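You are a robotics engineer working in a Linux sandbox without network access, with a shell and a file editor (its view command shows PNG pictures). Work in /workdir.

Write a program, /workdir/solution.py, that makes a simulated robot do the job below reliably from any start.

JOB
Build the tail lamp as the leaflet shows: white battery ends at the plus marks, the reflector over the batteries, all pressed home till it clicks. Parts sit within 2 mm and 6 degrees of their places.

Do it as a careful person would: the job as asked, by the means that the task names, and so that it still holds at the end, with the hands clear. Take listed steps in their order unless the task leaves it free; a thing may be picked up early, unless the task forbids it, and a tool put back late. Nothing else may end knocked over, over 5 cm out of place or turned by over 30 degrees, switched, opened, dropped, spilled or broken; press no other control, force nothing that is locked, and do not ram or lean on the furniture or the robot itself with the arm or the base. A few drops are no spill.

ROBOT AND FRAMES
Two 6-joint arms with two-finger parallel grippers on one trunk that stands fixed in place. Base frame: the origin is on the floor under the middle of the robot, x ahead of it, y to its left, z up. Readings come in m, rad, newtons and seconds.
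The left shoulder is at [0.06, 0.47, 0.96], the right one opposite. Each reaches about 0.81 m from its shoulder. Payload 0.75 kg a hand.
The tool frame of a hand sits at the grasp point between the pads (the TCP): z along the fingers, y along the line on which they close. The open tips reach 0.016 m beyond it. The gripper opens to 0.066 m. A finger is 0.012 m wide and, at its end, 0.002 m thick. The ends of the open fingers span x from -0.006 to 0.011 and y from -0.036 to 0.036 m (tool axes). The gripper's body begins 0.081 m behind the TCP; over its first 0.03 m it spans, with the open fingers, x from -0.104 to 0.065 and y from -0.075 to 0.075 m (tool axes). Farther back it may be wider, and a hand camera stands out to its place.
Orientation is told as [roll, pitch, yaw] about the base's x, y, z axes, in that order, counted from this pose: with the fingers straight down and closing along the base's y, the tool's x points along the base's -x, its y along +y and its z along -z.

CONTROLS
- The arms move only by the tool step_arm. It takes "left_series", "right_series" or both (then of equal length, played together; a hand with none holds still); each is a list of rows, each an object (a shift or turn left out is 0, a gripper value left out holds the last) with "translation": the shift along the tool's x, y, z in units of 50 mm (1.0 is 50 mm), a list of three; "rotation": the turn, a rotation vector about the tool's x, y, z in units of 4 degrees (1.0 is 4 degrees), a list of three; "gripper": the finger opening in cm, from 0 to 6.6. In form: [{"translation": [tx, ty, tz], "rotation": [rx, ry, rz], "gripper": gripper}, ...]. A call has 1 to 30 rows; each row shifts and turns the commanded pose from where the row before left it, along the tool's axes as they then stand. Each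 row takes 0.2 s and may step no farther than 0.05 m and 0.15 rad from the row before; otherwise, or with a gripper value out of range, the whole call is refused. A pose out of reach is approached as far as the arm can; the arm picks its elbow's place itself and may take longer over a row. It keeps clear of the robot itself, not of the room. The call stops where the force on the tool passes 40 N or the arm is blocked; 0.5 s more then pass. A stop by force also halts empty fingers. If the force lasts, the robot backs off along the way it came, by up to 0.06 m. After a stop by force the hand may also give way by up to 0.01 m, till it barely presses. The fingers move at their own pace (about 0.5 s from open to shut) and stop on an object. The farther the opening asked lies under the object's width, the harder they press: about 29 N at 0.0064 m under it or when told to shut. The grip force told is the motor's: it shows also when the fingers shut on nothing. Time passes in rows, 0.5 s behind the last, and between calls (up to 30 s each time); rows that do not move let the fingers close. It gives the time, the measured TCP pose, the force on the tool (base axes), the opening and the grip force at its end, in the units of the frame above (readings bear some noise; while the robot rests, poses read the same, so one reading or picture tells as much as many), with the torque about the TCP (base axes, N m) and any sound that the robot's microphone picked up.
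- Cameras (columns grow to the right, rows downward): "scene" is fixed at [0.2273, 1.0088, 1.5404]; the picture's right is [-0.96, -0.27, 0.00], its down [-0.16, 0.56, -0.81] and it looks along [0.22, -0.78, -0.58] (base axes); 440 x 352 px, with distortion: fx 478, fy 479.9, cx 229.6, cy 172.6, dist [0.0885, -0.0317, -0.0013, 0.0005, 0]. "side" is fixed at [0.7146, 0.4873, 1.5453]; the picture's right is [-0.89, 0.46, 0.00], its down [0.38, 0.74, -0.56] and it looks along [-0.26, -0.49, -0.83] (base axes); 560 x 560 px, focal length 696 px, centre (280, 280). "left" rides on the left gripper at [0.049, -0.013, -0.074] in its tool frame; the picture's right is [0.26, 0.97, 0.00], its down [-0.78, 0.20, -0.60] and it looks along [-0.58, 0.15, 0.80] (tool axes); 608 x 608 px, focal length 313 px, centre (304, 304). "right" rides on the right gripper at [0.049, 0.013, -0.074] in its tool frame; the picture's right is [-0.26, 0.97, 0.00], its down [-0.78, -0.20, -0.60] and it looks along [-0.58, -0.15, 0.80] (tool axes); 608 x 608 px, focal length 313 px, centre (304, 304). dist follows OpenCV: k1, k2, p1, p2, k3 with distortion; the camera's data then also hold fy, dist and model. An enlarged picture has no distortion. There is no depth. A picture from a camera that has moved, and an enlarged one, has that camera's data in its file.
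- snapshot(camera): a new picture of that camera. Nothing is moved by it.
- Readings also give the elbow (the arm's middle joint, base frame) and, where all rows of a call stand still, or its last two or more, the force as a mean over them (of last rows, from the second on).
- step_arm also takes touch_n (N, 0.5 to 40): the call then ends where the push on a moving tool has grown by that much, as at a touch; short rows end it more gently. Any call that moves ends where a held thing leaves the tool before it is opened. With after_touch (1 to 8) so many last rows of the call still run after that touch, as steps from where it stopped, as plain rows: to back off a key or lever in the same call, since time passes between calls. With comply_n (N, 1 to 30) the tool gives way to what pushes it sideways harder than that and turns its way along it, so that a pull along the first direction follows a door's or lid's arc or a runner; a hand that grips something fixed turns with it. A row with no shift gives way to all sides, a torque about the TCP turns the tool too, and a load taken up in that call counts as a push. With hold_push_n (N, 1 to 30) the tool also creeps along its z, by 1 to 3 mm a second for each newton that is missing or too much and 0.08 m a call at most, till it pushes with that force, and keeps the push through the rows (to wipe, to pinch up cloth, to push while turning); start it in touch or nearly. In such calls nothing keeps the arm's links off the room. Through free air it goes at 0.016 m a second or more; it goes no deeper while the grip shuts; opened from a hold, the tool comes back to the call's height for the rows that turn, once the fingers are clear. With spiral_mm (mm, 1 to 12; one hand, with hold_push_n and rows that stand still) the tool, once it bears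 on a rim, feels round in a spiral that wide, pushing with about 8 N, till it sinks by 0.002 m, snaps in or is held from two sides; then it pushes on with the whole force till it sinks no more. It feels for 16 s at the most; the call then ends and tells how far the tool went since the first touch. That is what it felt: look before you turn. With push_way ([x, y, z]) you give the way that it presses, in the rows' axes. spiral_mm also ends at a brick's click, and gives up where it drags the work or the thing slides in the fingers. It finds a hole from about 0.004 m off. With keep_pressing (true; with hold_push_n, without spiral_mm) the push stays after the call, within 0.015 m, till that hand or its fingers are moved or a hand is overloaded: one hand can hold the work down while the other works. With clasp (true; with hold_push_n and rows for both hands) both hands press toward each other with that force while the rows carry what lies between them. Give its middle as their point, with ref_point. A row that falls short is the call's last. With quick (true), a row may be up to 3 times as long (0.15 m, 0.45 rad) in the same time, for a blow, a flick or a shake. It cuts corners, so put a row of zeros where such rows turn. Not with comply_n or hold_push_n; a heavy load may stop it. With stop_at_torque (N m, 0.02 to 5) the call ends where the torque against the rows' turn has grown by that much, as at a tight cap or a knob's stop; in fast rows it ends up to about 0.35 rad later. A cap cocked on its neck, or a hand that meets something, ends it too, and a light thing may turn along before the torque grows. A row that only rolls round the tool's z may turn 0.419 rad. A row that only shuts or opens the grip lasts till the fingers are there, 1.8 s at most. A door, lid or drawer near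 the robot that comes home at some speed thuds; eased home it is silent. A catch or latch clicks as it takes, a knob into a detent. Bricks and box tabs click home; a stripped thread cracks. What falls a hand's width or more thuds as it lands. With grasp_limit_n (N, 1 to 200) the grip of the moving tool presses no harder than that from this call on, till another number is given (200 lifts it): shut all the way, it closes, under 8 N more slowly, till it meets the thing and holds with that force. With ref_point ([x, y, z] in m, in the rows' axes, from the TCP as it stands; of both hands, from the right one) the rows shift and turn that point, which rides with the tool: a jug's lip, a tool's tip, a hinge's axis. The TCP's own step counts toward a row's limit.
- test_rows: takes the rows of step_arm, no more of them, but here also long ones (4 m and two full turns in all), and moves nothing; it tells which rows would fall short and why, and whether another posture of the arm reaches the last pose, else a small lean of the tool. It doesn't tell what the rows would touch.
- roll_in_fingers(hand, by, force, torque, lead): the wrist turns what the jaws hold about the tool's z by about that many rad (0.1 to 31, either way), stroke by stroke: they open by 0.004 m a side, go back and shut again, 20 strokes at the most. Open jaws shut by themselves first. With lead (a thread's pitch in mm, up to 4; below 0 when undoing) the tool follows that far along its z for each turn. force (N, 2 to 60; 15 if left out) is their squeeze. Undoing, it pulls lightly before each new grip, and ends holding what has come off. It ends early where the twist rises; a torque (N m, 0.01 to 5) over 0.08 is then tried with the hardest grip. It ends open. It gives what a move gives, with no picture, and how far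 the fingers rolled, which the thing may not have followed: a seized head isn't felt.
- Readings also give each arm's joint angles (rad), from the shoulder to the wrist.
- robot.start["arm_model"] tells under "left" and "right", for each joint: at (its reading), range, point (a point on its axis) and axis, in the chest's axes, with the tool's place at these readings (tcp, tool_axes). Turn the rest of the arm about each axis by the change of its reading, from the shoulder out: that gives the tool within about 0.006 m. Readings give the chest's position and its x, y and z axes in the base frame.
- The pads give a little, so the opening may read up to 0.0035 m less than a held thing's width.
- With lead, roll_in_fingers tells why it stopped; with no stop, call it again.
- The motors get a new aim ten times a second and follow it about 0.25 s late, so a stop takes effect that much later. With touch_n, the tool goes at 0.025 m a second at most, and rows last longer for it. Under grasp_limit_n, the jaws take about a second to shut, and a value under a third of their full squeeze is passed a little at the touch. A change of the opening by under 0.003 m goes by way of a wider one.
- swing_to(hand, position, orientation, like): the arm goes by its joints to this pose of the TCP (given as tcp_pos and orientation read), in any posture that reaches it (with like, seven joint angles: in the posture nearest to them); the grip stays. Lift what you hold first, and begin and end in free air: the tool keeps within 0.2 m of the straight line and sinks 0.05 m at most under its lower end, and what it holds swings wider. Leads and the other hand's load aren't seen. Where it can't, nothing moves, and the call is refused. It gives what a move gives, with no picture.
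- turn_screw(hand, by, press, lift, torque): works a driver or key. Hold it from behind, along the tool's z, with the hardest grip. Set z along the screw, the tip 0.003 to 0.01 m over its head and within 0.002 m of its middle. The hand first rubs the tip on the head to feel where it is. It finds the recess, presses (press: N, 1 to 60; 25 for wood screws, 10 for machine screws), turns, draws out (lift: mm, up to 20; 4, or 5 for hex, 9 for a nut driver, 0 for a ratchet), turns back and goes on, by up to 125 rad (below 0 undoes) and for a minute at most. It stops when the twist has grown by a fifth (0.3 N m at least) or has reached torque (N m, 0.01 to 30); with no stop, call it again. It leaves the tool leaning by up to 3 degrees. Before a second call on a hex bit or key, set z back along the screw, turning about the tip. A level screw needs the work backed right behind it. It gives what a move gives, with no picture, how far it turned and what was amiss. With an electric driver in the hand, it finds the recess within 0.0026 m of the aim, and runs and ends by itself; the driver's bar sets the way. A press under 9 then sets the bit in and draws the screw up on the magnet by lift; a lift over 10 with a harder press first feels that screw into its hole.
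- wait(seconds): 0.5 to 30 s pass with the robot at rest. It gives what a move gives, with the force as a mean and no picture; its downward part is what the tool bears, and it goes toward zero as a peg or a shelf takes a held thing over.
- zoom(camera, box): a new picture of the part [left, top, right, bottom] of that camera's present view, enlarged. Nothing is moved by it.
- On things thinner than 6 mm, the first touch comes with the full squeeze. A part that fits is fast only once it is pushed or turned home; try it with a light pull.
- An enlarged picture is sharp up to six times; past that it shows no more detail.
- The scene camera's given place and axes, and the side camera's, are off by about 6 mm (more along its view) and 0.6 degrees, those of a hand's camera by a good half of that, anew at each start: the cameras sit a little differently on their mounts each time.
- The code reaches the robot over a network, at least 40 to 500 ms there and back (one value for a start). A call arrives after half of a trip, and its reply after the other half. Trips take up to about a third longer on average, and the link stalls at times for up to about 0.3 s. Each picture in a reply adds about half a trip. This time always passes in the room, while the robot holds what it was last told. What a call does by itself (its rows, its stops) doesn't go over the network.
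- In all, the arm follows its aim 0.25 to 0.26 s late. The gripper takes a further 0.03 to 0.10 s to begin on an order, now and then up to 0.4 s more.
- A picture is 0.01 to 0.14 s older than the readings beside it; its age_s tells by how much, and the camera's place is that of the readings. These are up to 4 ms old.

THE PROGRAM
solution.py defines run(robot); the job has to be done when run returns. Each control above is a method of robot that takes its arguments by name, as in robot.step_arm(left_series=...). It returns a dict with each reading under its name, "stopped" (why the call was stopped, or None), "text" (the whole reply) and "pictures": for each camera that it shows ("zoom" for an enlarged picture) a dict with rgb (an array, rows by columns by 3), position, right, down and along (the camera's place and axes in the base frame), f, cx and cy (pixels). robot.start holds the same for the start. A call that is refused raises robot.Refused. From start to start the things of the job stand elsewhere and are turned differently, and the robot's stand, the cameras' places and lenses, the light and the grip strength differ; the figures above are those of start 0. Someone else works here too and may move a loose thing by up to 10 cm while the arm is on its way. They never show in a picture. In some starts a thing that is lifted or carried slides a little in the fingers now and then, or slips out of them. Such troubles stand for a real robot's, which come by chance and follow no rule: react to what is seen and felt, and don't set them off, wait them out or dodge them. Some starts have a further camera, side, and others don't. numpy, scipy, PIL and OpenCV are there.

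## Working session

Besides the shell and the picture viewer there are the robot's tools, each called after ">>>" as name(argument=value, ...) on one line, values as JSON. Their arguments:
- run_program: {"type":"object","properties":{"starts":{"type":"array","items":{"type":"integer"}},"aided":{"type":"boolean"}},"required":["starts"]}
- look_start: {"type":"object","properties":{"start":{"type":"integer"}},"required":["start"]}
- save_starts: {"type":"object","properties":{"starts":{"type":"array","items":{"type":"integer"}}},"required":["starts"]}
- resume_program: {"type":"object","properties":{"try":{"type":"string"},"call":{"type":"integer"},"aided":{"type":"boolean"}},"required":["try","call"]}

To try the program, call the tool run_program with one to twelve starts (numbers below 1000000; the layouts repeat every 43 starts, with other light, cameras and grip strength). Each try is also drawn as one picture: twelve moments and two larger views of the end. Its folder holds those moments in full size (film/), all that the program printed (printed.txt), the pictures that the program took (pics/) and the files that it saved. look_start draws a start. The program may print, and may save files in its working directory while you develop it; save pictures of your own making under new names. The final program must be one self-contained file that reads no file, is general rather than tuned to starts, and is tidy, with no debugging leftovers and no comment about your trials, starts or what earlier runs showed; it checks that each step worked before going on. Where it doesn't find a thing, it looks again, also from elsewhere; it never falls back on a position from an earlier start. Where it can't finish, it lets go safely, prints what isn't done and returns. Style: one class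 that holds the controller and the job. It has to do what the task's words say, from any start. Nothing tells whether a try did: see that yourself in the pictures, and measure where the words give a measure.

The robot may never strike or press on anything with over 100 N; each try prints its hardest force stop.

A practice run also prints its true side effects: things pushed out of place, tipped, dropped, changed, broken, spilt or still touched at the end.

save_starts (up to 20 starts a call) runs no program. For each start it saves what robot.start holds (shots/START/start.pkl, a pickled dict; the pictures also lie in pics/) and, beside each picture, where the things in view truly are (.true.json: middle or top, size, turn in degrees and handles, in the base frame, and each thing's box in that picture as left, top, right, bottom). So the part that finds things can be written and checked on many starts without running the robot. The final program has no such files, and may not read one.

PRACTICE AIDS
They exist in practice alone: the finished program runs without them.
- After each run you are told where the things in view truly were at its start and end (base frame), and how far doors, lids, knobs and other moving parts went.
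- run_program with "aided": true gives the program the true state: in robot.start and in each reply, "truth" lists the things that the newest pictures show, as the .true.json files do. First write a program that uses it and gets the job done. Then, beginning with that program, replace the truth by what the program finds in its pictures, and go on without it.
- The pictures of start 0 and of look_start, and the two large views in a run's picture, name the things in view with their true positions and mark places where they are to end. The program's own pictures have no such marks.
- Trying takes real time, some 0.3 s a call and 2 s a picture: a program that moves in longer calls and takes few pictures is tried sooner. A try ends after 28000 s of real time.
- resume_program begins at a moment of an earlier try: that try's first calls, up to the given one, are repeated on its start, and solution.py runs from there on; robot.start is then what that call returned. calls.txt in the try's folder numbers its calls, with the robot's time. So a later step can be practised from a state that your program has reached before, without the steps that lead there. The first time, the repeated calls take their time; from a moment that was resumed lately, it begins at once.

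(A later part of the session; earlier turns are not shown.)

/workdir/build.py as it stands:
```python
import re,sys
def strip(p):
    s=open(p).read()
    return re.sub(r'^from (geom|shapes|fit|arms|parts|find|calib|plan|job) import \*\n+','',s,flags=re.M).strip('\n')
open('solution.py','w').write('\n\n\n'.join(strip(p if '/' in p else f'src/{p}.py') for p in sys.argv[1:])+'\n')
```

View /workdir/v/a.png

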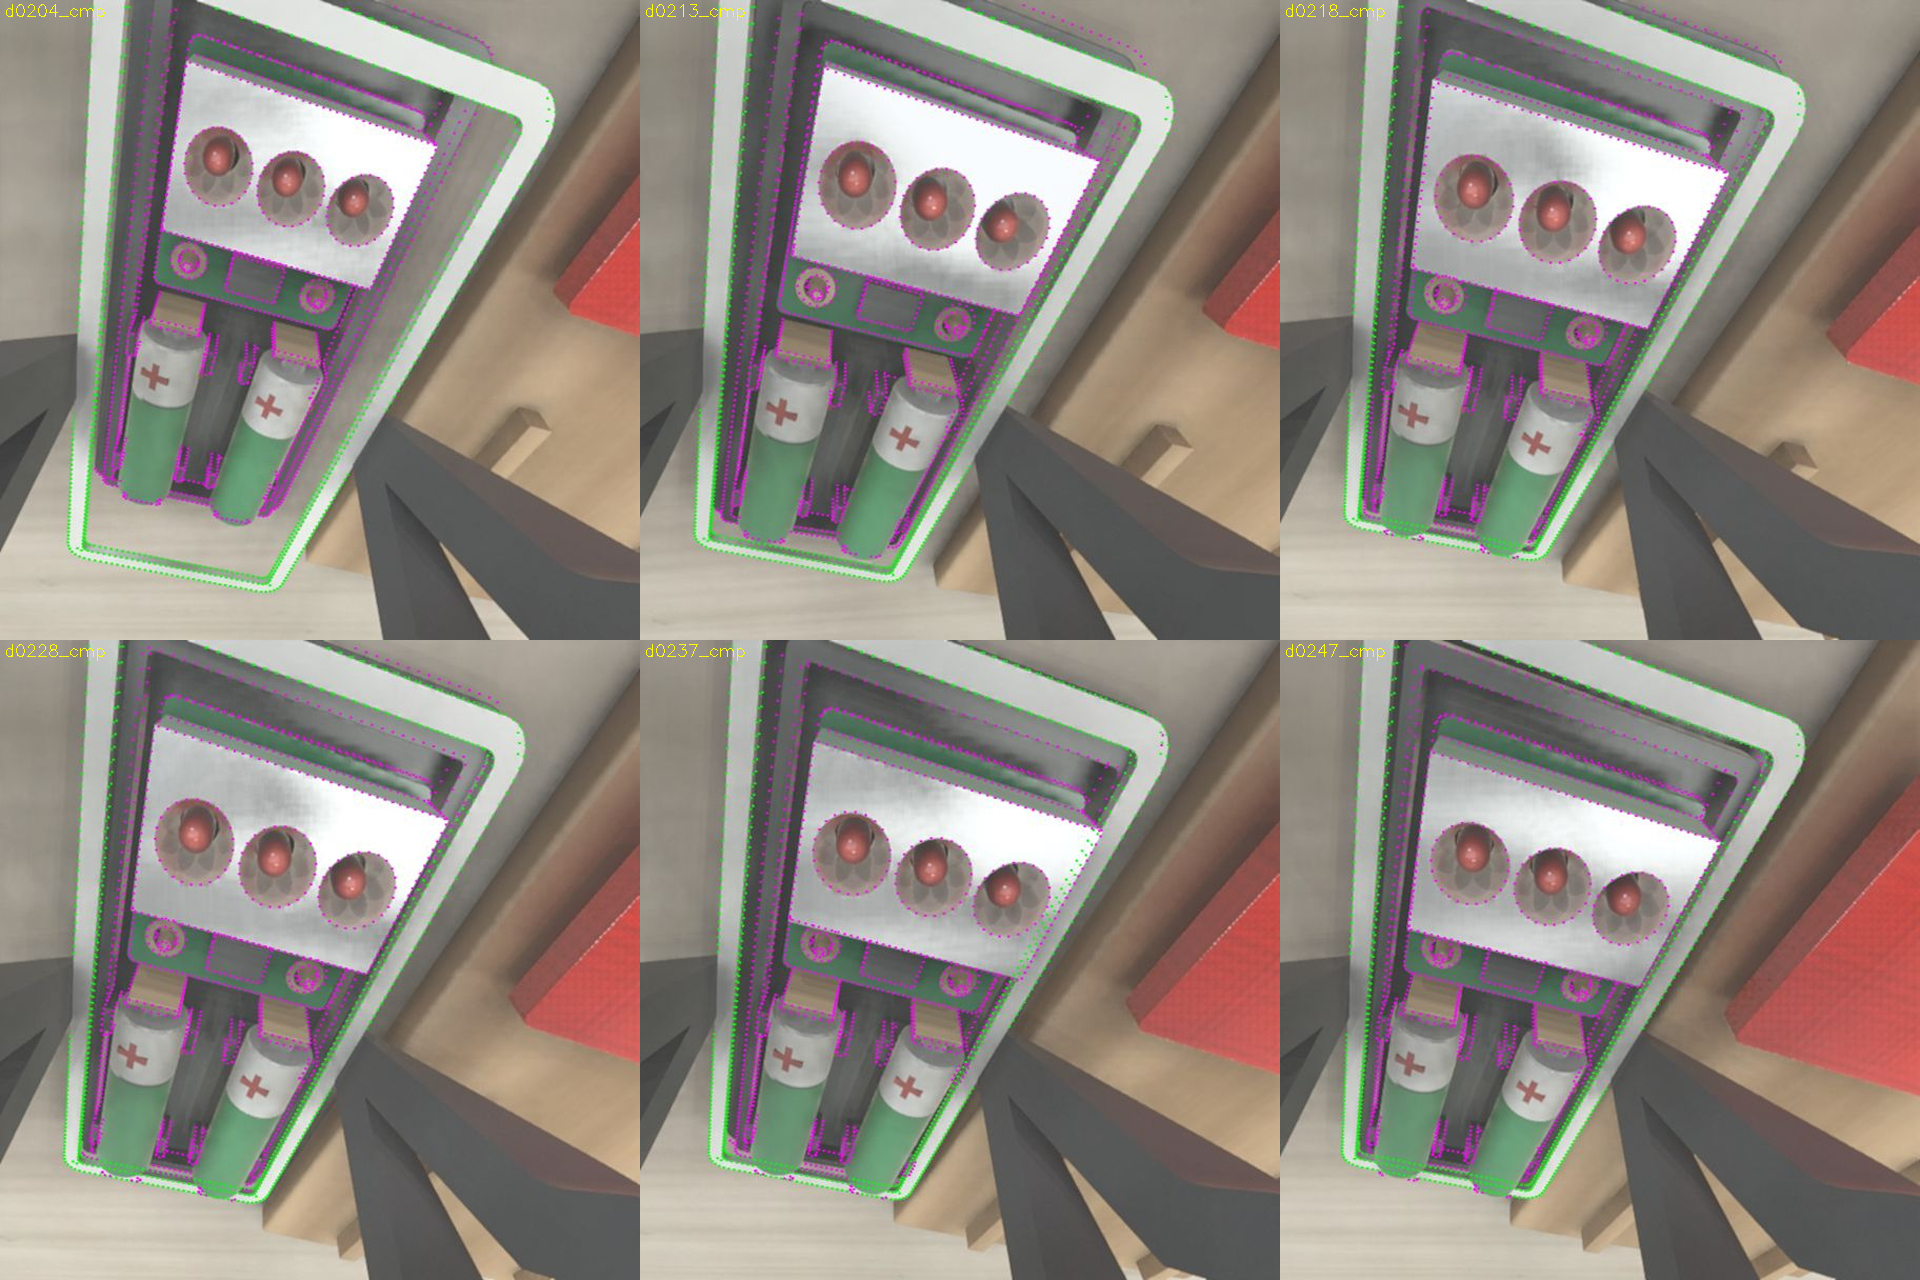

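View /workdir/v/b.png

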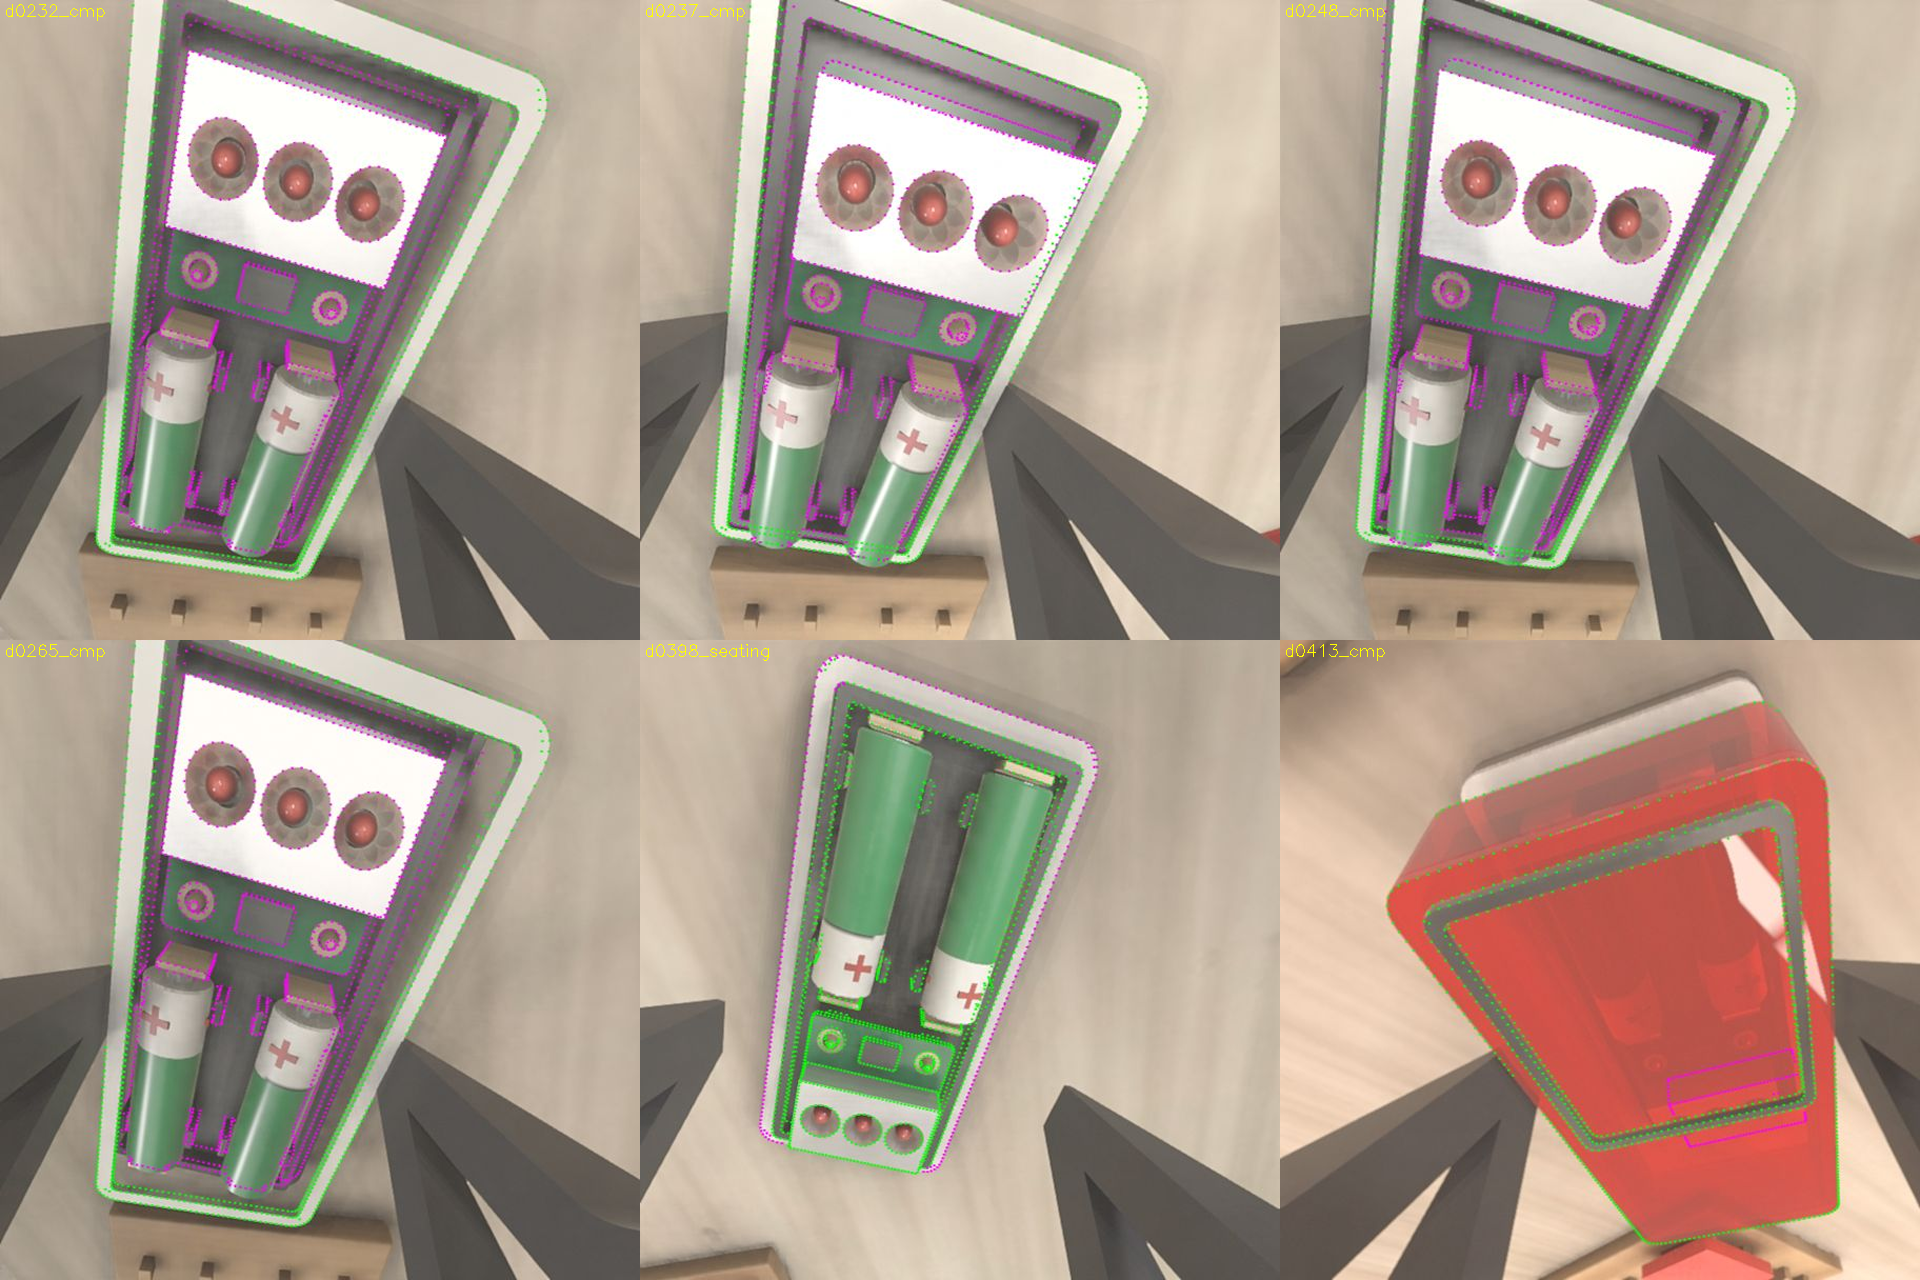

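```bash
cd /workdir && ls -la exp; grep -l spiral exp/* src_v*/* 2>/dev/null; ls runs; grep -il "spiral" runs/*/printed.txt runs/*/calls.txt 2>/dev/null | head
```

```text
total 56
drwxr-xr-x  2 agent agent 4096 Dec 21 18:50 .
drwxr-xr-x 13 agent agent 4096 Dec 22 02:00 ..
-rw-r--r--  1 agent agent 5950 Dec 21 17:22 common.py
-rw-r--r--  1 agent agent 2085 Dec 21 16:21 e1.py
-rw-r--r--  1 agent agent 1847 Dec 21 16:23 e2.py
-rw-r--r--  1 agent agent 1505 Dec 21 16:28 e3.py
-rw-r--r--  1 agent agent 3005 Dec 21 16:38 e4.py
-rw-r--r--  1 agent agent  706 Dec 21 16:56 e5.py
-rw-r--r--  1 agent agent 3334 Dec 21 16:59 e6.py
-rw-r--r--  1 agent agent  981 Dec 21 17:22 e7.py
-rw-r--r--  1 agent agent  571 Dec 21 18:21 e8.py
-rw-r--r--  1 agent agent 5692 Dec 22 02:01 log.py
002_start1
003_start11
004_start11
005_start16
006_start16
007_start16
008_start11
009_start11
010_start16
011_start16
012_start16
013_start16
014_start16
015_start16
016_start0
016_start5
017_start0
017_start1
017_start2
017_start3
017_start4
017_start5
017_start6
017_start7
017_start8
017_start9
018_start16
019_start16
019_start2
020_start11
020_start12
020_start2
020_start4
021_start0
021_start1
021_start11
021_start5
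022_start10
022_start3
022_start6
022_start7
022_start8
022_start9
```

```bash
cd /workdir && awk '$1>=412 && $1<=493' runs/022_start6/printed.txt | cut -c1-200
```

```text
 416    home True 4 [ 0.7  0.4 -0.3 -0.  -0.1 -0.3] q3 0.94
 417   cmp 0.63/632[-0.   0.  -0.   0.  -0.1 -0. ] 0.44/246[ 0.1 -0.3 -0.3  0.1  0.2 -0.1] REL [-3.2 -1.8 10.   2.2 -1.3  0.3]
 418       rel [-2.1 -0.8  5.7  2.4 -1.7  0.4] F [-4.3 -8.9  1.8] want [0.  9.1 0.  0.  0.  0. ] got [-0.5  7.3 -0.7 -1.3  0.2 -0.1]
 419       rel [-2.1 -0.9  5.7  2.4 -1.7  0.3] F [ -5.3 -11.3   2. ] want [0.  2.2 0.  0.  0.  0. ] got [ 0.1  0.7 -1.4  0.   1.2 -0. ]
 420       rel [-3.4 -1.5  6.7  2.3 -1.4  0.3] F [-1.2 -2.1  1.2] want [0.  2.2 0.  0.  0.  0. ] got [ 0.2 -1.2 -0.  -0.2 -5.   1.8]
 421       rel [-2.8 -1.8  5.5  2.2 -1.4  0.3] F [-4.7 -7.   2.3] want [0.  3.9 0.  0.  0.  0. ] got [ 0.1 -0.3  5.1  1.9 -5.2 -0.1]
 422       rel [-3.8 -2.6  7.   1.9 -1.   0.4] F [2.4 3.6 0.8] want [0.  1.9 0.  0.  0.  0. ] got [ 0.  -5.1  6.5  1.3 -9.8 -0. ]
 423       rel [-5.  -3.6  7.4  1.7 -0.6  0.4] F [0.8 1.2 1.2] want [0.  4.4 0.  0.  0.  0. ] got [ 0.3 -0.8  1.8  0.7 -8.3  0.2]
 424       rel [-5.3 -3.3  6.3  1.7 -0.5  0.4] F [-3.  -6.3  2.3] want [0.  5.1 0.  0.  0.  0. ] got [-0.7  1.3  1.5 -0.1 -4.4 -0. ]
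 424    home False 7 [ 4.5  2.  -2.2  0.6 -0.6 -0.4] q3 0.95
 425       rel [-0.5 -2.9  5.6  2.1 -1.6  0.5] F [ 3.3  7.9 -0.8] want [-2.5  0.   0.   0.  34.4  0. ] got [ 2.2 -1.1 -0.1  1.1 22.2 -3.4]
 426       rel [-1.7 -3.5  5.6  1.9 -1.3  0.5] F [0.5 2.  2.2] want [0.  7.9 0.  0.  0.  0. ] got [-0.7  0.5  0.1  2.7 -6.9  0. ]
 427       rel [-3.7 -5.4  6.7 -0.4  1.  -0. ] F [ 6.  12.6 -2.6] want [ -9.5 -27.8  81.9  20.2 -87.1   1.8] got [ -6.6 -34.8  76.5  20.4 -92.8   5.5]
 428   cmp 0.61/634[-0.3 -0.   0.4  0.   1.   0. ] 0.09/243[-0.9  0.8 -0.3 -0.1  0.2 -0.4] 0.42/246[ 5.4  7.1  0.2  0.3 -0.  -0.4] REL [-5.7 -7.   6.9 -0.7  2.   0.4]
 428   lowered [-5.7 -7.   6.9]
 430   cmp 0.62/633[-0.  -0.   0.  -0.   0.1  0. ] 0.50/246[ 0.2  0.   0.1  0.2 -0.1 -0.1] REL [-5.1 -6.5 18.5 -1.   2.   0.3]
 431    home True 1 [-0.9  0.9  3.2  0.5 -0.2  0.2] q3 1.03
 436    home True 4 [ 0.9 -0.5 -0.6  0.  -0.2  0. ] q3 0.92
 437   cmp 0.62/634[ 0.   0.  -0.   0.1 -0.   0. ] 0.42/244[-1.3  0.  -0.3  0.   0.2 -0.5] REL [-2.1 -1.3 10.2  2.3 -1.1  0.6]
 438       rel [-0.9 -0.6  5.6  2.4 -1.4  0.6] F [-0.4 -0.1  1.3] want [0.  9.5 0.  0.  0.  0. ] got [-0.4  6.6  2.3 -0.4 -3.6 -0.5]
 439       rel [-1.5 -1.6  5.   2.3 -1.3  0.9] F [-3.5 -4.9  3.3] want [0. 2. 0. 0. 0. 0.] got [ 0.1  2.2 -2.1  2.9 -3.1 -5. ]
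 440       rel [-0.2 -1.6  3.9  2.3 -1.7  0.9] F [-5.1 -8.   2.2] want [0.  1.2 0.  0.  0.  0. ] got [ 0.1  2.3 -2.3  2.5  6.2 -2. ]
 440    home True 3 [-0.6  0.5  0.3 -0.   0.5 -0.9] q3 0.92
 441       rel [ 2.6 -2.2  3.9  2.7 -2.4  1.2] F [-1.8 -0.1 -1. ] want [-3.3  0.   0.   0.  13.8  0. ] got [ 2.8  1.3 -5.  -0.  17.1 -5.3]
 442       rel [ 3.  -1.9  3.9  2.7 -2.6  1.2] F [ -5.1 -10.2   4. ] want [0.  5.1 0.  0.  0.  0. ] got [-0.4  1.1 -3.2  1.3  5.4  0.1]
 443       rel [ 3.1 -3.   4.4 -0.   0.4  0.6] F [ 6.2 14.3 -2.2] want [ -10.5  -53.8  132.2   19.2 -135.7   19.3] got [  -7.5  -57.7  125.9   18.9 -133.2   12. ]
 444   cmp 0.64/634[-0.1 -0.   0.1  0.   0.3  0. ] 0.46/244[-0.2  4.6  0.2  0.  -0.1 -0.5] REL [ 0.2 -4.6  4.3 -0.   0.8  1.1]
 444   lowered [ 0.2 -4.6  4.3]
 446   cmp 0.61/634[-0.  0. -0.  0. -0. -0.] 0.49/244[-0.2  0.1 -0.1  0.1  0.1 -0.1] REL [ 0.1 -4.9 16.8 -0.3  0.9  1.2]
 447    home True 1 [-0.3  2.4 -1.1  0.2 -0.2 -0.3] q3 1.02
 450    home True 2 [-0.3 -0.5 -0.4  0.1  0.2  0.2] q3 0.94
 451   cmp 0.61/634[ 0. -0.  0. -0.  0.  0.] 0.43/247[ 0.2  0.3  0.1  0.  -0.   0. ] REL [-1.2 -1.6  9.8  2.1 -1.3 -0.2]
 452       rel [-0.2 -1.4  5.4  2.2 -1.6 -0.2] F [-4.1 -7.4  3.2] want [0.  8.8 0.  0.  0.  0. ] got [ 0.3  7.1  0.4 -0.3 -2.9  0.6]
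 453       rel [-1.  -1.7  5.4  2.3 -1.5 -0. ] F [-1.8 -4.4  2.3] want [0.  1.9 0.  0.  0.  0. ] got [ 0.   2.2 -4.2 -0.5  0.7 -3.3]
 454       rel [-2.  -2.   6.1  2.3 -1.2  0.3] F [0.2 0.1 2.3] want [0.  1.9 0.  0.  0.  0. ] got [ 0.2 -0.9  0.7 -1.2 -4.7 -4.8]
 455       rel [-3.3 -2.2  5.9  2.3 -1.   0.6] F [1.7 2.9 2.1] want [0. 3. 0. 0. 0. 0.] got [-0.6  2.  -2.3 -0.2 -4.3 -5. ]
 456       rel [-3.7 -2.5  6.   2.3 -0.9  0.6] F [-0.9 -1.3  2. ] want [0.  2.7 0.  0.  0.  0. ] got [ 0.2  1.  -2.2 -0.1  0.3  0.1]
 457       rel [-4.  -2.1  5.9  2.3 -0.9  0.7] F [-2.7 -3.8  1.5] want [0.  2.8 0.  0.  0.  0. ] got [-0.3 -0.1  1.  -1.9 -1.9 -0.9]
 458       rel [-4.1 -1.5  4.9  2.5 -0.6  0.9] F [-0.9 -0.9  3.1] want [0.  2.7 0.  0.  0.  0. ] got [ 0.3 -1.7  7.8 -5.1 -8.6 -0.6]
 458    home False 7 [ 4.3  0.2 -0.7 -0.3 -0.5 -0.8] q3 0.94
 459       rel [ 1.   1.6  2.8  3.1 -2.   0.6] F [ 4.7  9.6 -1.7] want [ 0.6  0.   0.   0.  32.9  0. ] got [-0.9  1.   0.5  0.1 23.6  0.5]
 460       rel [ 0.9  1.6  2.8  3.2 -1.9  0.8] F [-1.1 -0.3  5.3] want [0.  3.3 0.  0.  0.  0. ] got [ 0.1 -1.   2.3 -1.4 -2.5 -1.9]
 461       rel [ 0.5  1.9  4.  -0.   0.5  0.3] F [ 5.8 13.3 -1.7] want [ -16.1  -48.   112.9   37.6 -115.8   -1.8] got [ -15.2  -51.5  107.9   36.2 -115.9   -5.8]
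 462   cmp 0.61/634[ 0.1 -0.  -0.1  0.  -0.1  0. ] 0.12/243[ 1.6  1.2  0.   0.1  0.  -0.4] 0.42/243[ 6.6  1.4 -0.   0.1 -0.  -0.9] REL [-5.4 -1.6  3.9 -0.1  0.4  1.2]
 462   lowered [-6.5 -1.5  3.9]
 464   cmp 0.64/633[-0.  0. -0.  0.  0. -0.] 0.48/243[-0.1 -0.  -0.   0.   0.2  0.1] REL [-3.6 -0.1 12.9  0.2 -0.1  1.2]
 465    home True 1 [ 0.8 -0.6  0.3  0.  -0.2 -0.3] q3 1.08
 467    home True 1 [ 0.5  0.3 -0.6  0.1 -0.3 -0.2] q3 0.99
 468   cmp 0.61/634[ 0.  -0.  -0.  -0.  -0.1  0. ] 0.43/246[ 0.1  0.1  0.2 -0.   0.  -0.2] REL [-4.  -2.1  9.8  2.2 -0.9  0.4]
 469       rel [-3.8 -2.4  6.6  2.1 -0.9  0.4] F [-0.2  1.1  1.6] want [0.  8.9 0.  0.  0.  0. ] got [-0.   4.9  1.5  1.3 -7.   0.1]
 470       rel [-2.7 -2.5  4.2  2.1 -1.   0.4] F [-2.8 -4.3  1.6] want [0.  3.8 0.  0.  0.  0. ] got [ 0.7  0.9  6.2 -0.3 -5.3  2. ]
 470    home True 2 [ 0.8  1.5 -0.   0.2 -0.1 -0.4] q3 1.00
 471       rel [ 0.9 -2.8  3.3  2.4 -1.8  0.5] F [-1.5 -1.8 -0.1] want [-3.5  0.   0.   0.  21.   0. ] got [ 2.5  0.2  0.1  1.9 14.1 -0.9]
 472       rel [-0.7 -2.2  2.6  2.2 -1.5  0.3] F [ 0.  -1.9  2.8] want [0.  4.2 0.  0.  0.  0. ] got [-2.2  2.  -0.4  0.2 -7.4  2.2]
 473       rel [-0.8 -4.1  1.4 -0.1  0.3  0.1] F [ 5.5 13.  -3.5] want [-11.3 -36.7  88.9  23.5 -92.3  -4.3] got [ -7.1 -31.7  75.1  23.1 -88.7  -1.3]
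 474   cmp 0.63/634[0. 0. 0. 0. 0. 0.] 0.49/243[-1.9  0.5  0.   0.  -0.2 -0. ] REL [ 0.9 -0.3  1.4 -0.2  0.5  0.1]
 474   lowered [ 1.9 -0.5  1.4]
 476   cmp 0.64/633[-0.  0.  0. -0. -0. -0.] 0.49/243[ 0.9 -0.4 -0.2  0.  -0.   0. ] REL [ 1.4 -0.5 13.1 -0.4 -0.2 -0.2]
 487    home True 10 [ 0.  -0.2 -0.6 -0.2 -0.   0.1] q3 0.97
 488   cmp 0.62/634[ 0. -0. -0. -0. -0.  0.] 0.43/250[ 0.2  0.2  0.2 -0.   0.1  0. ] REL [-2.6 -1.8  9.8  2.4 -1.2 -0.1]
 489       rel [-1.3 -0.7  4.4  2.6 -1.6 -0.2] F [ 0.3 -1.3  2.9] want [0.  8.9 0.  0.  0.  0. ] got [-0.5  7.9  2.1 -1.4 -3.   1.9]
 489    home True 1 [ 0.4 -0.5 -0.1 -0.4  0.4  0.2] q3 0.97
 490       rel [ 2.7  0.8  3.6  3.1 -2.6 -0.3] F [-3.9 -7.4  0.7] want [-0.9  0.   0.   0.  16.4  0. ] got [ 0.7  1.6 -4.2  1.  23.   0.3]
 491       rel [ 2.3  0.4  3.3  2.9 -2.6 -0.4] F [-2.8 -4.4  5.8] want [0.  4.6 0.  0.  0.  0. ] got [-0.3  0.8 -0.5  2.2 -2.5  0.7]
 492       rel [ 3.4 -0.2  1.2 -0.3  0.4 -0.1] F [ 5.9 13.6 -2.7] want [ -14.6  -56.   133.6   27.8 -140.9  -14.3] got [ -12.3  -57.8  134.6   28.1 -147.2   -9.7]
 493   cmp 0.63/633[-0.   0.   0.1  0.   0.2  0. ] 0.48/243[-1.   0.3 -0.  -0.  -0.1 -0.2] REL [ 0.9 -0.3  1.3 -0.2  0.7  0.1]
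 493   lowered [ 0.9 -0.3  1.3]
```

```bash
cd /workdir; ls; wc -l src/*.py exp/*.py; cat mk.sh
```

```text
Tall.pkl
Tb.pkl
Tb2.pkl
an1.py
an2.py
bias.py
build.py
dev.py
exp
fing.pkl
kerr.py
kin.py
lay.py
lst.py
m_base.py
m_base2.py
m_fing.py
m_fing2.py
m_fing3.py
m_fing4.py
m_parts.py
mk.sh
mont.py
pics
reach.py
rect.py
runs
shots
sm.py
solution.py
src
src_v1
src_v2
src_v3
start0
sv.py
t1.py
t10.py
t11.py
t12.py
t13.py
t14.py
t2.py
t3.py
t4.py
t5.py
t6.py
t7.py
t8.py
t9.py
v
    83 src/arms.py
    65 src/calib.py
    84 src/find.py
   129 src/fit.py
    67 src/geom.py
   834 src/job.py
   124 src/parts.py
   119 src/plan.py
   102 src/shapes.py
    91 exp/common.py
    38 exp/e1.py
    28 exp/e2.py
    21 exp/e3.py
    32 exp/e4.py
    12 exp/e5.py
    37 exp/e6.py
    12 exp/e7.py
    10 exp/e8.py
    85 exp/log.py
  1973 total
#!/bin/bash
cd /workdir && python3 build.py geom shapes fit arms parts find calib plan job "$@" && python3 -c "import solution"
```

```bash
cd /workdir; cat src/geom.py src/shapes.py src/fit.py
```

```text
from types import SimpleNamespace

import cv2
import numpy as np
from scipy import fft
from scipy.spatial import ConvexHull
from scipy.spatial.transform import Rotation

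MM = 1e-3
DEG = np.pi / 180
UP = np.array([0.0, 0.0, 1.0])


# ---------------------------------------------------------------- poses

def pose(x=0.0, y=0.0, z=0.0, yaw=0.0, pitch=0.0, roll=0.0):
    T = np.eye(4)
    T[:3, :3] = Rotation.from_euler("xyz", [roll, pitch, yaw]).as_matrix()
    T[:3, 3] = x, y, z
    return T


def shift(x=0.0, y=0.0, z=0.0):
    """A shift given in mm."""
    return pose(x * MM, y * MM, z * MM)


def frame(axes, origin):
    T = np.eye(4)
    T[:3, :3] = Rotation.from_matrix(axes).as_matrix()
    T[:3, 3] = origin
    return T


def inv(T):
    S = np.eye(4)
    S[:3, :3] = T[:3, :3].T
    S[:3, 3] = -T[:3, :3].T @ T[:3, 3]
    return S


def carry(T, points):
    return np.asarray(points) @ T[:3, :3].T + T[:3, 3]


def twist(T):
    """The shift and the rotation vector of a pose."""
    return np.r_[T[:3, 3], Rotation.from_matrix(T[:3, :3]).as_rotvec()]


def untwist(v):
    T = np.eye(4)
    T[:3, :3] = Rotation.from_rotvec(v[3:]).as_matrix()
    T[:3, 3] = v[:3]
    return T


def yaw_of(T):
    return np.arctan2(T[1, 0], T[0, 0])


def wrap(angle):
    return (angle + np.pi) % (2 * np.pi) - np.pi


def unit(v):
    return v / np.maximum(np.linalg.norm(v, axis=-1, keepdims=True), 1e-12)
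from geom import *

# ---------------------------------------------------------------- shapes (given in mm)

def outline(half_x, half_y, radius=0.0, x=0.0, y=0.0):
    """A rectangle with rounded corners, counter-clockwise."""
    points = []
    for k, (sx, sy) in enumerate([(1, 1), (-1, 1), (-1, -1), (1, -1)]):
        for a in (k + np.linspace(0, 1, 4 if radius else 1)) * np.pi / 2:
            points.append([x + sx * (half_x - radius) + radius * np.cos(a),
                           y + sy * (half_y - radius) + radius * np.sin(a)])
    return np.array(points)


def disc(radius, x=0.0, y=0.0, count=20):
    a = np.arange(count) * 2 * np.pi / count
    radius = radius / np.cos(np.pi / count)
    return np.c_[x + radius * np.cos(a), y + radius * np.sin(a)]


def pieces(length, spacing):
    return max(1, int(round(length / spacing)))


def line(a, b, spacing=1.5):
    """Edge samples, as rows of point and direction."""
    a, b = np.asarray(a, float), np.asarray(b, float)
    n = pieces(np.linalg.norm(b - a), spacing)
    points = a + np.outer((np.arange(n) + 0.5) / n, b - a)
    return np.c_[points * MM, np.tile(unit(b - a), (n, 1))]


def loop(polygon, z, spacing=1.5):
    corners = np.c_[polygon, np.full(len(polygon), z)]
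    return np.vstack([line(a, b, spacing) for a, b in zip(corners, np.roll(corners, -1, 0))])


def posts(polygon, z0, z1):
    return np.vstack([line([x, y, z0], [x, y, z1]) for x, y in polygon])


def prism(polygon, z0, z1):
    """A convex solid, as rows of outward normal and offset."""
    along = unit(np.roll(polygon, -1, 0) - polygon)
    normals = np.c_[along[:, 1], -along[:, 0], np.zeros(len(polygon))]
    sides = np.c_[normals, (normals[:, :2] * polygon).sum(1) * MM]
    return np.vstack([sides, [0, 0, 1, z1 * MM], [0, 0, -1, -z0 * MM]])


def hull(points):
    planes = ConvexHull(np.array(points) * MM).equations
    return np.unique(np.round(planes * [1, 1, 1, -1], 6), axis=0)


def fence(outer, inner, z0, z1, x=0.0):
    """The four solids of a rectangular wall."""
    (ox, oy), (ix, iy) = outer, inner
    return ([prism(outline((ox - ix) / 2, iy, x=x + s * (ox + ix) / 2), z0, z1) for s in (1, -1)]
            + [prism(outline(ix, (oy - iy) / 2, x=x, y=s * (oy + iy) / 2), z0, z1) for s in (1, -1)])


def rod(a, b, radius):
    """A cylinder, whose outline depends on the point of view."""
    edge = line(a, b, 1.0)
    return np.c_[edge, np.full(len(edge), radius * MM)]


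def shape(edges, solids, rods=()):
    return SimpleNamespace(edges=np.vstack(edges), solids=list(solids),
                           rods=np.vstack(rods) if len(rods) else np.zeros((0, 7)))


def moved(form, T):
    def lines(rows):
        return np.c_[carry(T, rows[:, :3]), rows[:, 3:6] @ T[:3, :3].T, rows[:, 6:]]

    def planes(rows):
        normals = rows[:, :3] @ T[:3, :3].T
        return np.c_[normals, rows[:, 3] + normals @ T[:3, 3]]

    return SimpleNamespace(edges=lines(form.edges), rods=lines(form.rods),
                           solids=[planes(s) for s in form.solids])


def joined(forms):
    return shape([f.edges for f in forms], [s for f in forms for s in f.solids],
                 [f.rods for f in forms])


def hidden(points, eye, solids, margin=0.0):
    """Which points have a solid between them and the eye."""
    out = np.zeros(len(points), bool)
    rays = points - eye
    reach = 1 - 0.5 * MM / np.linalg.norm(rays, axis=1)
    for solid in solids:
        slope = rays @ solid[:, :3].T
        slope[np.abs(slope) < 1e-12] = 1e-12
        t = (solid[:, 3] + margin - solid[:, :3] @ eye) / slope
        enter = np.where(slope < 0, t, 0).max(1)
        leave = np.where(slope > 0, t, np.inf).min(1)
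        out |= enter < np.minimum(leave, reach)
    return out
from shapes import *

# ---------------------------------------------------------------- fitting shapes to pictures

def view_of(picture):
    """A picture with its lens and its colour gradients."""
    rgb = picture["rgb"]
    soft = cv2.GaussianBlur(np.sqrt(rgb.astype(np.float32) / 255 + 0.02), (0, 0), 0.9)
    return SimpleNamespace(
        rgb=rgb, f=picture["f"], centre=np.array([picture["cx"], picture["cy"]]) - 0.5,
        size=np.array(rgb.shape[1::-1]),
        read=frame(np.c_[picture["right"], picture["down"], picture["along"]], picture["position"]),
        gx=cv2.Sobel(soft, cv2.CV_32F, 1, 0, scale=1 / 8), gy=cv2.Sobel(soft, cv2.CV_32F, 0, 1, scale=1 / 8))


def project(view, points):
    return view.f * points[..., :2] / np.maximum(points[..., 2:], 1e-3) + view.centre


def lookup(image, pixels):
    pixels = np.ascontiguousarray(pixels, np.float32)
    return cv2.remap(image, pixels, None, cv2.INTER_LINEAR, borderMode=cv2.BORDER_REPLICATE)


def visible_edges(view, form, T, covers=()):
    """The edge samples of a shape at T (camera frame) that the view shows."""
    eye = inv(T)[:3, 3]
    rows = [form.edges]
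    if len(form.rods):
        middle, axis, radius = form.rods[:, :3], form.rods[:, 3:6], form.rods[:, 6:]
        out = eye - middle
        out -= axis * (out * axis).sum(1, keepdims=True)
        sine = np.minimum(radius / np.linalg.norm(out, axis=1, keepdims=True), 1)
        for side in (1, -1):
            way = unit(out) * sine + side * np.cross(axis, unit(out)) * np.sqrt(1 - sine ** 2)
            rows.append(np.c_[middle + radius * way, axis])
    rows = np.vstack(rows)
    seen = carry(T, rows[:, :3])
    pixels = project(view, seen)
    keep = (seen[:, 2] > 0.02) & (pixels > 4).all(1) & (pixels < view.size - 5).all(1)
    keep &= np.abs((unit(rows[:, :3] - eye) * rows[:, 3:]).sum(1)) < 0.95
    keep[keep] = ~hidden(seen[keep], np.zeros(3), covers, 0.7 * MM)
    keep[keep] = ~hidden(rows[keep, :3], eye, form.solids, -0.12 * MM)
    return rows[keep], keep


def edge_geometry(view, rows, T):
    """Each sample's pixel, its normal, and how a twist of the shape moves it along that."""
    seen = carry(T, rows[:, :3])
    pixels = project(view, seen)
    along = unit(project(view, seen + 1e-4 * rows[:, 3:] @ T[:3, :3].T) - pixels)
    normals = np.c_[along[:, 1], -along[:, 0]]
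    pull = np.c_[normals, -(normals * seen[:, :2]).sum(1) / seen[:, 2]] * view.f / seen[:, 2:]
    pull = pull @ T[:3, :3]
    return pixels, normals, np.c_[pull, np.cross(rows[:, :3], pull)]


def edge_peaks(view, pixels, normals, reach, count=5):
    """Offsets and strengths of the picture's edges along each normal."""
    steps = np.arange(-reach - 1, reach + 2)
    across = pixels[:, None] + steps[:, None] * normals[:, None]
    along = np.c_[-normals[:, 1], normals[:, 0]][:, None]
    gx = sum(lookup(view.gx, across + s * along) for s in (-1.5, 0, 1.5)) / 3
    gy = sum(lookup(view.gy, across + s * along) for s in (-1.5, 0, 1.5)) / 3
    nx, ny = normals[:, None, None, 0], normals[:, None, None, 1]
    power = np.linalg.norm(gx * nx + gy * ny, axis=2)
    skew = np.linalg.norm(gy * nx - gx * ny, axis=2)
    left, middle, right = power[:, :-2], power[:, 1:-1], power[:, 2:]
    clean = np.maximum(middle - 1.5 * skew[:, 1:-1], 0)
    strength = np.where((middle > left) & (middle >= right), clean ** 2 / (clean + 0.006) / (clean + 0.02), 0)
    offset = steps[1:-1] + 0.5 * (left - right) / np.minimum(left - 2 * middle + right, -1e-9)
    best = np.argsort(-strength, axis=1)[:, :count]
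    return np.take_along_axis(offset, best, 1), np.take_along_axis(strength, best, 1)


def doubt(across, up, tilt, yaw):
    """Standard deviations of a pose in its own axes, from mm and degrees."""
    return np.array([across * MM, across * MM, up * MM, tilt * DEG, tilt * DEG, yaw * DEG])


def fit_shape(view, form, guess, spread, covers=(), reach=12, start=None):
    """Move a shape from its guessed pose (camera frame) onto the picture's edges."""
    T = (guess if start is None else start).copy()
    prior = np.diag(1 / spread ** 2)
    result = SimpleNamespace(T=T, score=0.0, count=0, weight=np.zeros((6, 6)))
    for stage, span in enumerate([reach, max(reach // 2, 4), 4]):
        rows, _ = visible_edges(view, form, T, covers)
        if len(rows) < 15:
            return result
        pixels, normals, moves = edge_geometry(view, rows, T)
        offset, strength = edge_peaks(view, pixels, normals, span)
        away = twist(inv(guess) @ T)
        step = np.zeros(6)
        widths = np.geomspace(span / 3.5, max(span / 8, 0.6), 7)
        if stage == 0:
            grid = np.arange(-span, span + 1, 1.5)
            shifts = np.stack(np.meshgrid(grid, grid), -1).reshape(-1, 2)
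            bins = np.arange(-2 * span, 2 * span + 1)
            table = (strength[:, :, None] * np.exp(-0.5 * ((offset[:, :, None] - bins) / 1.5) ** 2)).max(1)
            index = np.rint(shifts @ normals.T).astype(int) + 2 * span
            votes = table[np.arange(len(rows)), index].sum(1) * (1 - 0.1 * (shifts ** 2).sum(1) / span ** 2)
            wanted = normals @ shifts[votes.argmax()]
            step = np.linalg.solve(0.05 * moves.T @ moves + prior, 0.05 * moves.T @ wanted)
        for width in widths:
            miss = offset - (moves @ step)[:, None]
            weight = strength * np.exp(-0.5 * (miss / width) ** 2)
            weight /= weight.sum(1, keepdims=True) + 0.25
            trust = 0.15 / width ** 2
            normal = trust * (moves * weight.sum(1)[:, None]).T @ moves + prior
            step = np.linalg.solve(normal, trust * moves.T @ (weight * offset).sum(1) - prior @ away)
        T = T @ untwist(step)
    miss = offset - (moves @ step)[:, None]
    return SimpleNamespace(T=T, score=(strength * np.exp(-0.5 * miss ** 2)).max(1).mean(), count=len(rows),
                           weight=normal - prior)


def merit(fit):
    return fit.score * np.sqrt(fit.count)


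def best_fit(view, form, guess, spread, covers=(), tries=1):
    """The best of several fits that begin at different poses round the guess."""
    scale = view.f / max(guess[2, 3], 0.05)
    reach = int(np.clip(2 * spread[:3].max() * scale, 8, 40))
    scatter = np.random.default_rng(0).normal(size=(tries, 6)) * 0.6
    scatter[0] = 0
    fits = [fit_shape(view, form, guess, spread, covers, reach, guess @ untwist(s * spread)) for s in scatter]
    fits = sorted(fits, key=merit)[-2:]
    return max((fit_shape(view, form, guess, spread, covers, 8, f.T) for f in fits), key=merit)
```

```bash
cd /workdir; cat src/arms.py
```

```text
from fit import *

# ---------------------------------------------------------------- kinematics

JOINTS = [0, 1, 3, 4, 5, 6]
TOOL_DOWN = np.diag([-1.0, 1.0, -1.0])
TIP = np.array([4.5, 0.0, 16.0]) * MM
STRAIGHT_ELBOW = 0.33
WIDE_OPEN = 0.066
TABLE_GUESS = 0.74


def chain_of(model, chest):
    """An arm's joint axes and its tool's pose at known joint angles, in the base frame."""
    points = carry(chest, np.array(model["point"])[JOINTS])
    home = chest @ frame(np.array(model["tool_axes"]).T, model["tcp"])
    upper, fore = points[2] - points[1], points[4] - points[2]
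    return SimpleNamespace(
        at=np.array(model["at"])[JOINTS], limits=np.array(model["range"])[JOINTS], points=points,
        axes=unit(np.array(model["axis"])[JOINTS]) @ chest[:3, :3].T, home=home, shoulder=points[1],
        wrist=carry(inv(home), points[4]), lengths=np.linalg.norm([upper, fore], axis=1))


def dot(a, b):
    return (a * b).sum(-1)


def spun(vector, axis, angle):
    along, angle = axis * dot(axis, vector)[..., None], np.asarray(angle)[..., None]
    return along + (vector - along) * np.cos(angle) + np.cross(axis, vector) * np.sin(angle)


def angle_about(axis, a, b):
    return np.arctan2(dot(axis, np.cross(a, b)), dot(a, b) - dot(axis, a) * dot(axis, b))


def forward(chain, q):
    """The tool's pose, and its shift and turn for each joint (base axes)."""
    R, t = np.eye(3), np.zeros(3)
    axes, points = np.zeros((6, 3)), np.zeros((6, 3))
    for j in range(6):
        axes[j], points[j] = R @ chain.axes[j], R @ chain.points[j] + t
        R = R @ cv2.Rodrigues(chain.axes[j] * (q[j] - chain.at[j]))[0]
        t = points[j] - R @ chain.points[j]
    T = np.eye(4)
    T[:3, :3], T[:3, 3] = R @ chain.home[:3, :3], R @ chain.home[:3, 3] + t
    return T, np.vstack([np.cross(axes, T[:3, 3] - points).T, axes.T])


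def gap(goal, T):
    """The shift and turn (base axes) from a pose to a goal."""
    return np.r_[goal[:3, 3] - T[:3, 3], Rotation.from_matrix(goal[:3, :3] @ T[:3, :3].T).as_rotvec()]


def wrist_of(chain, goal):
    return goal[..., :3, :3] @ chain.wrist + goal[..., :3, 3] - chain.shoulder


def inverse(chain, goal):
    """Joint angles with the elbow up for one pose of the tool or many. The elbow is straight where it falls short."""
    axes, points, (a, b) = chain.axes, chain.points, chain.lengths
    upper, fore, wrist = points[2] - points[1], points[4] - points[2], wrist_of(chain, goal)

    def bent(joint, before, after, cosine):
        bend = angle_about(axes[joint], before, after)
        return np.sign(bend) * np.arccos(np.clip(cosine, -1, 1)) - bend

    swing = angle_about(axes[0], upper + fore, wrist)
    elbow = bent(2, upper, fore, (dot(wrist, wrist) - a * a - b * b) / (2 * a * b))
    lift = angle_about(axes[1], upper + spun(fore, axes[2], elbow), spun(wrist, axes[0], -swing))
    side, pointing = (spun(spun(goal[..., :3, :3] @ (axis @ chain.home[:3, :3]), axes[0], -swing), axes[1], -lift - elbow)
                      for axis in axes[4:])
    pitch = bent(4, axes[3], axes[5], dot(axes[3], pointing))
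    turn = angle_about(axes[3], spun(axes[5], axes[4], pitch), pointing)
    roll = angle_about(axes[5], axes[4], spun(spun(side, axes[3], -turn), axes[4], -pitch))
    return wrap(chain.at + np.stack([swing, lift, elbow, turn, pitch, roll], -1))


def pinch(x=0.0, y=0.0, z=0.0, yaw=0.0, lean=0.0, heel=0.0):
    """The tool's pose with its fingertips at a point (mm) and the camera on the side that yaw gives.

    A positive lean lowers the camera and moves it outward; a heel lowers one of the fingers."""
    return shift(x, y, z) @ pose(yaw=yaw) @ pose(roll=heel) @ pose(pitch=lean) @ pose(roll=np.pi) @ pose(*-TIP)
```

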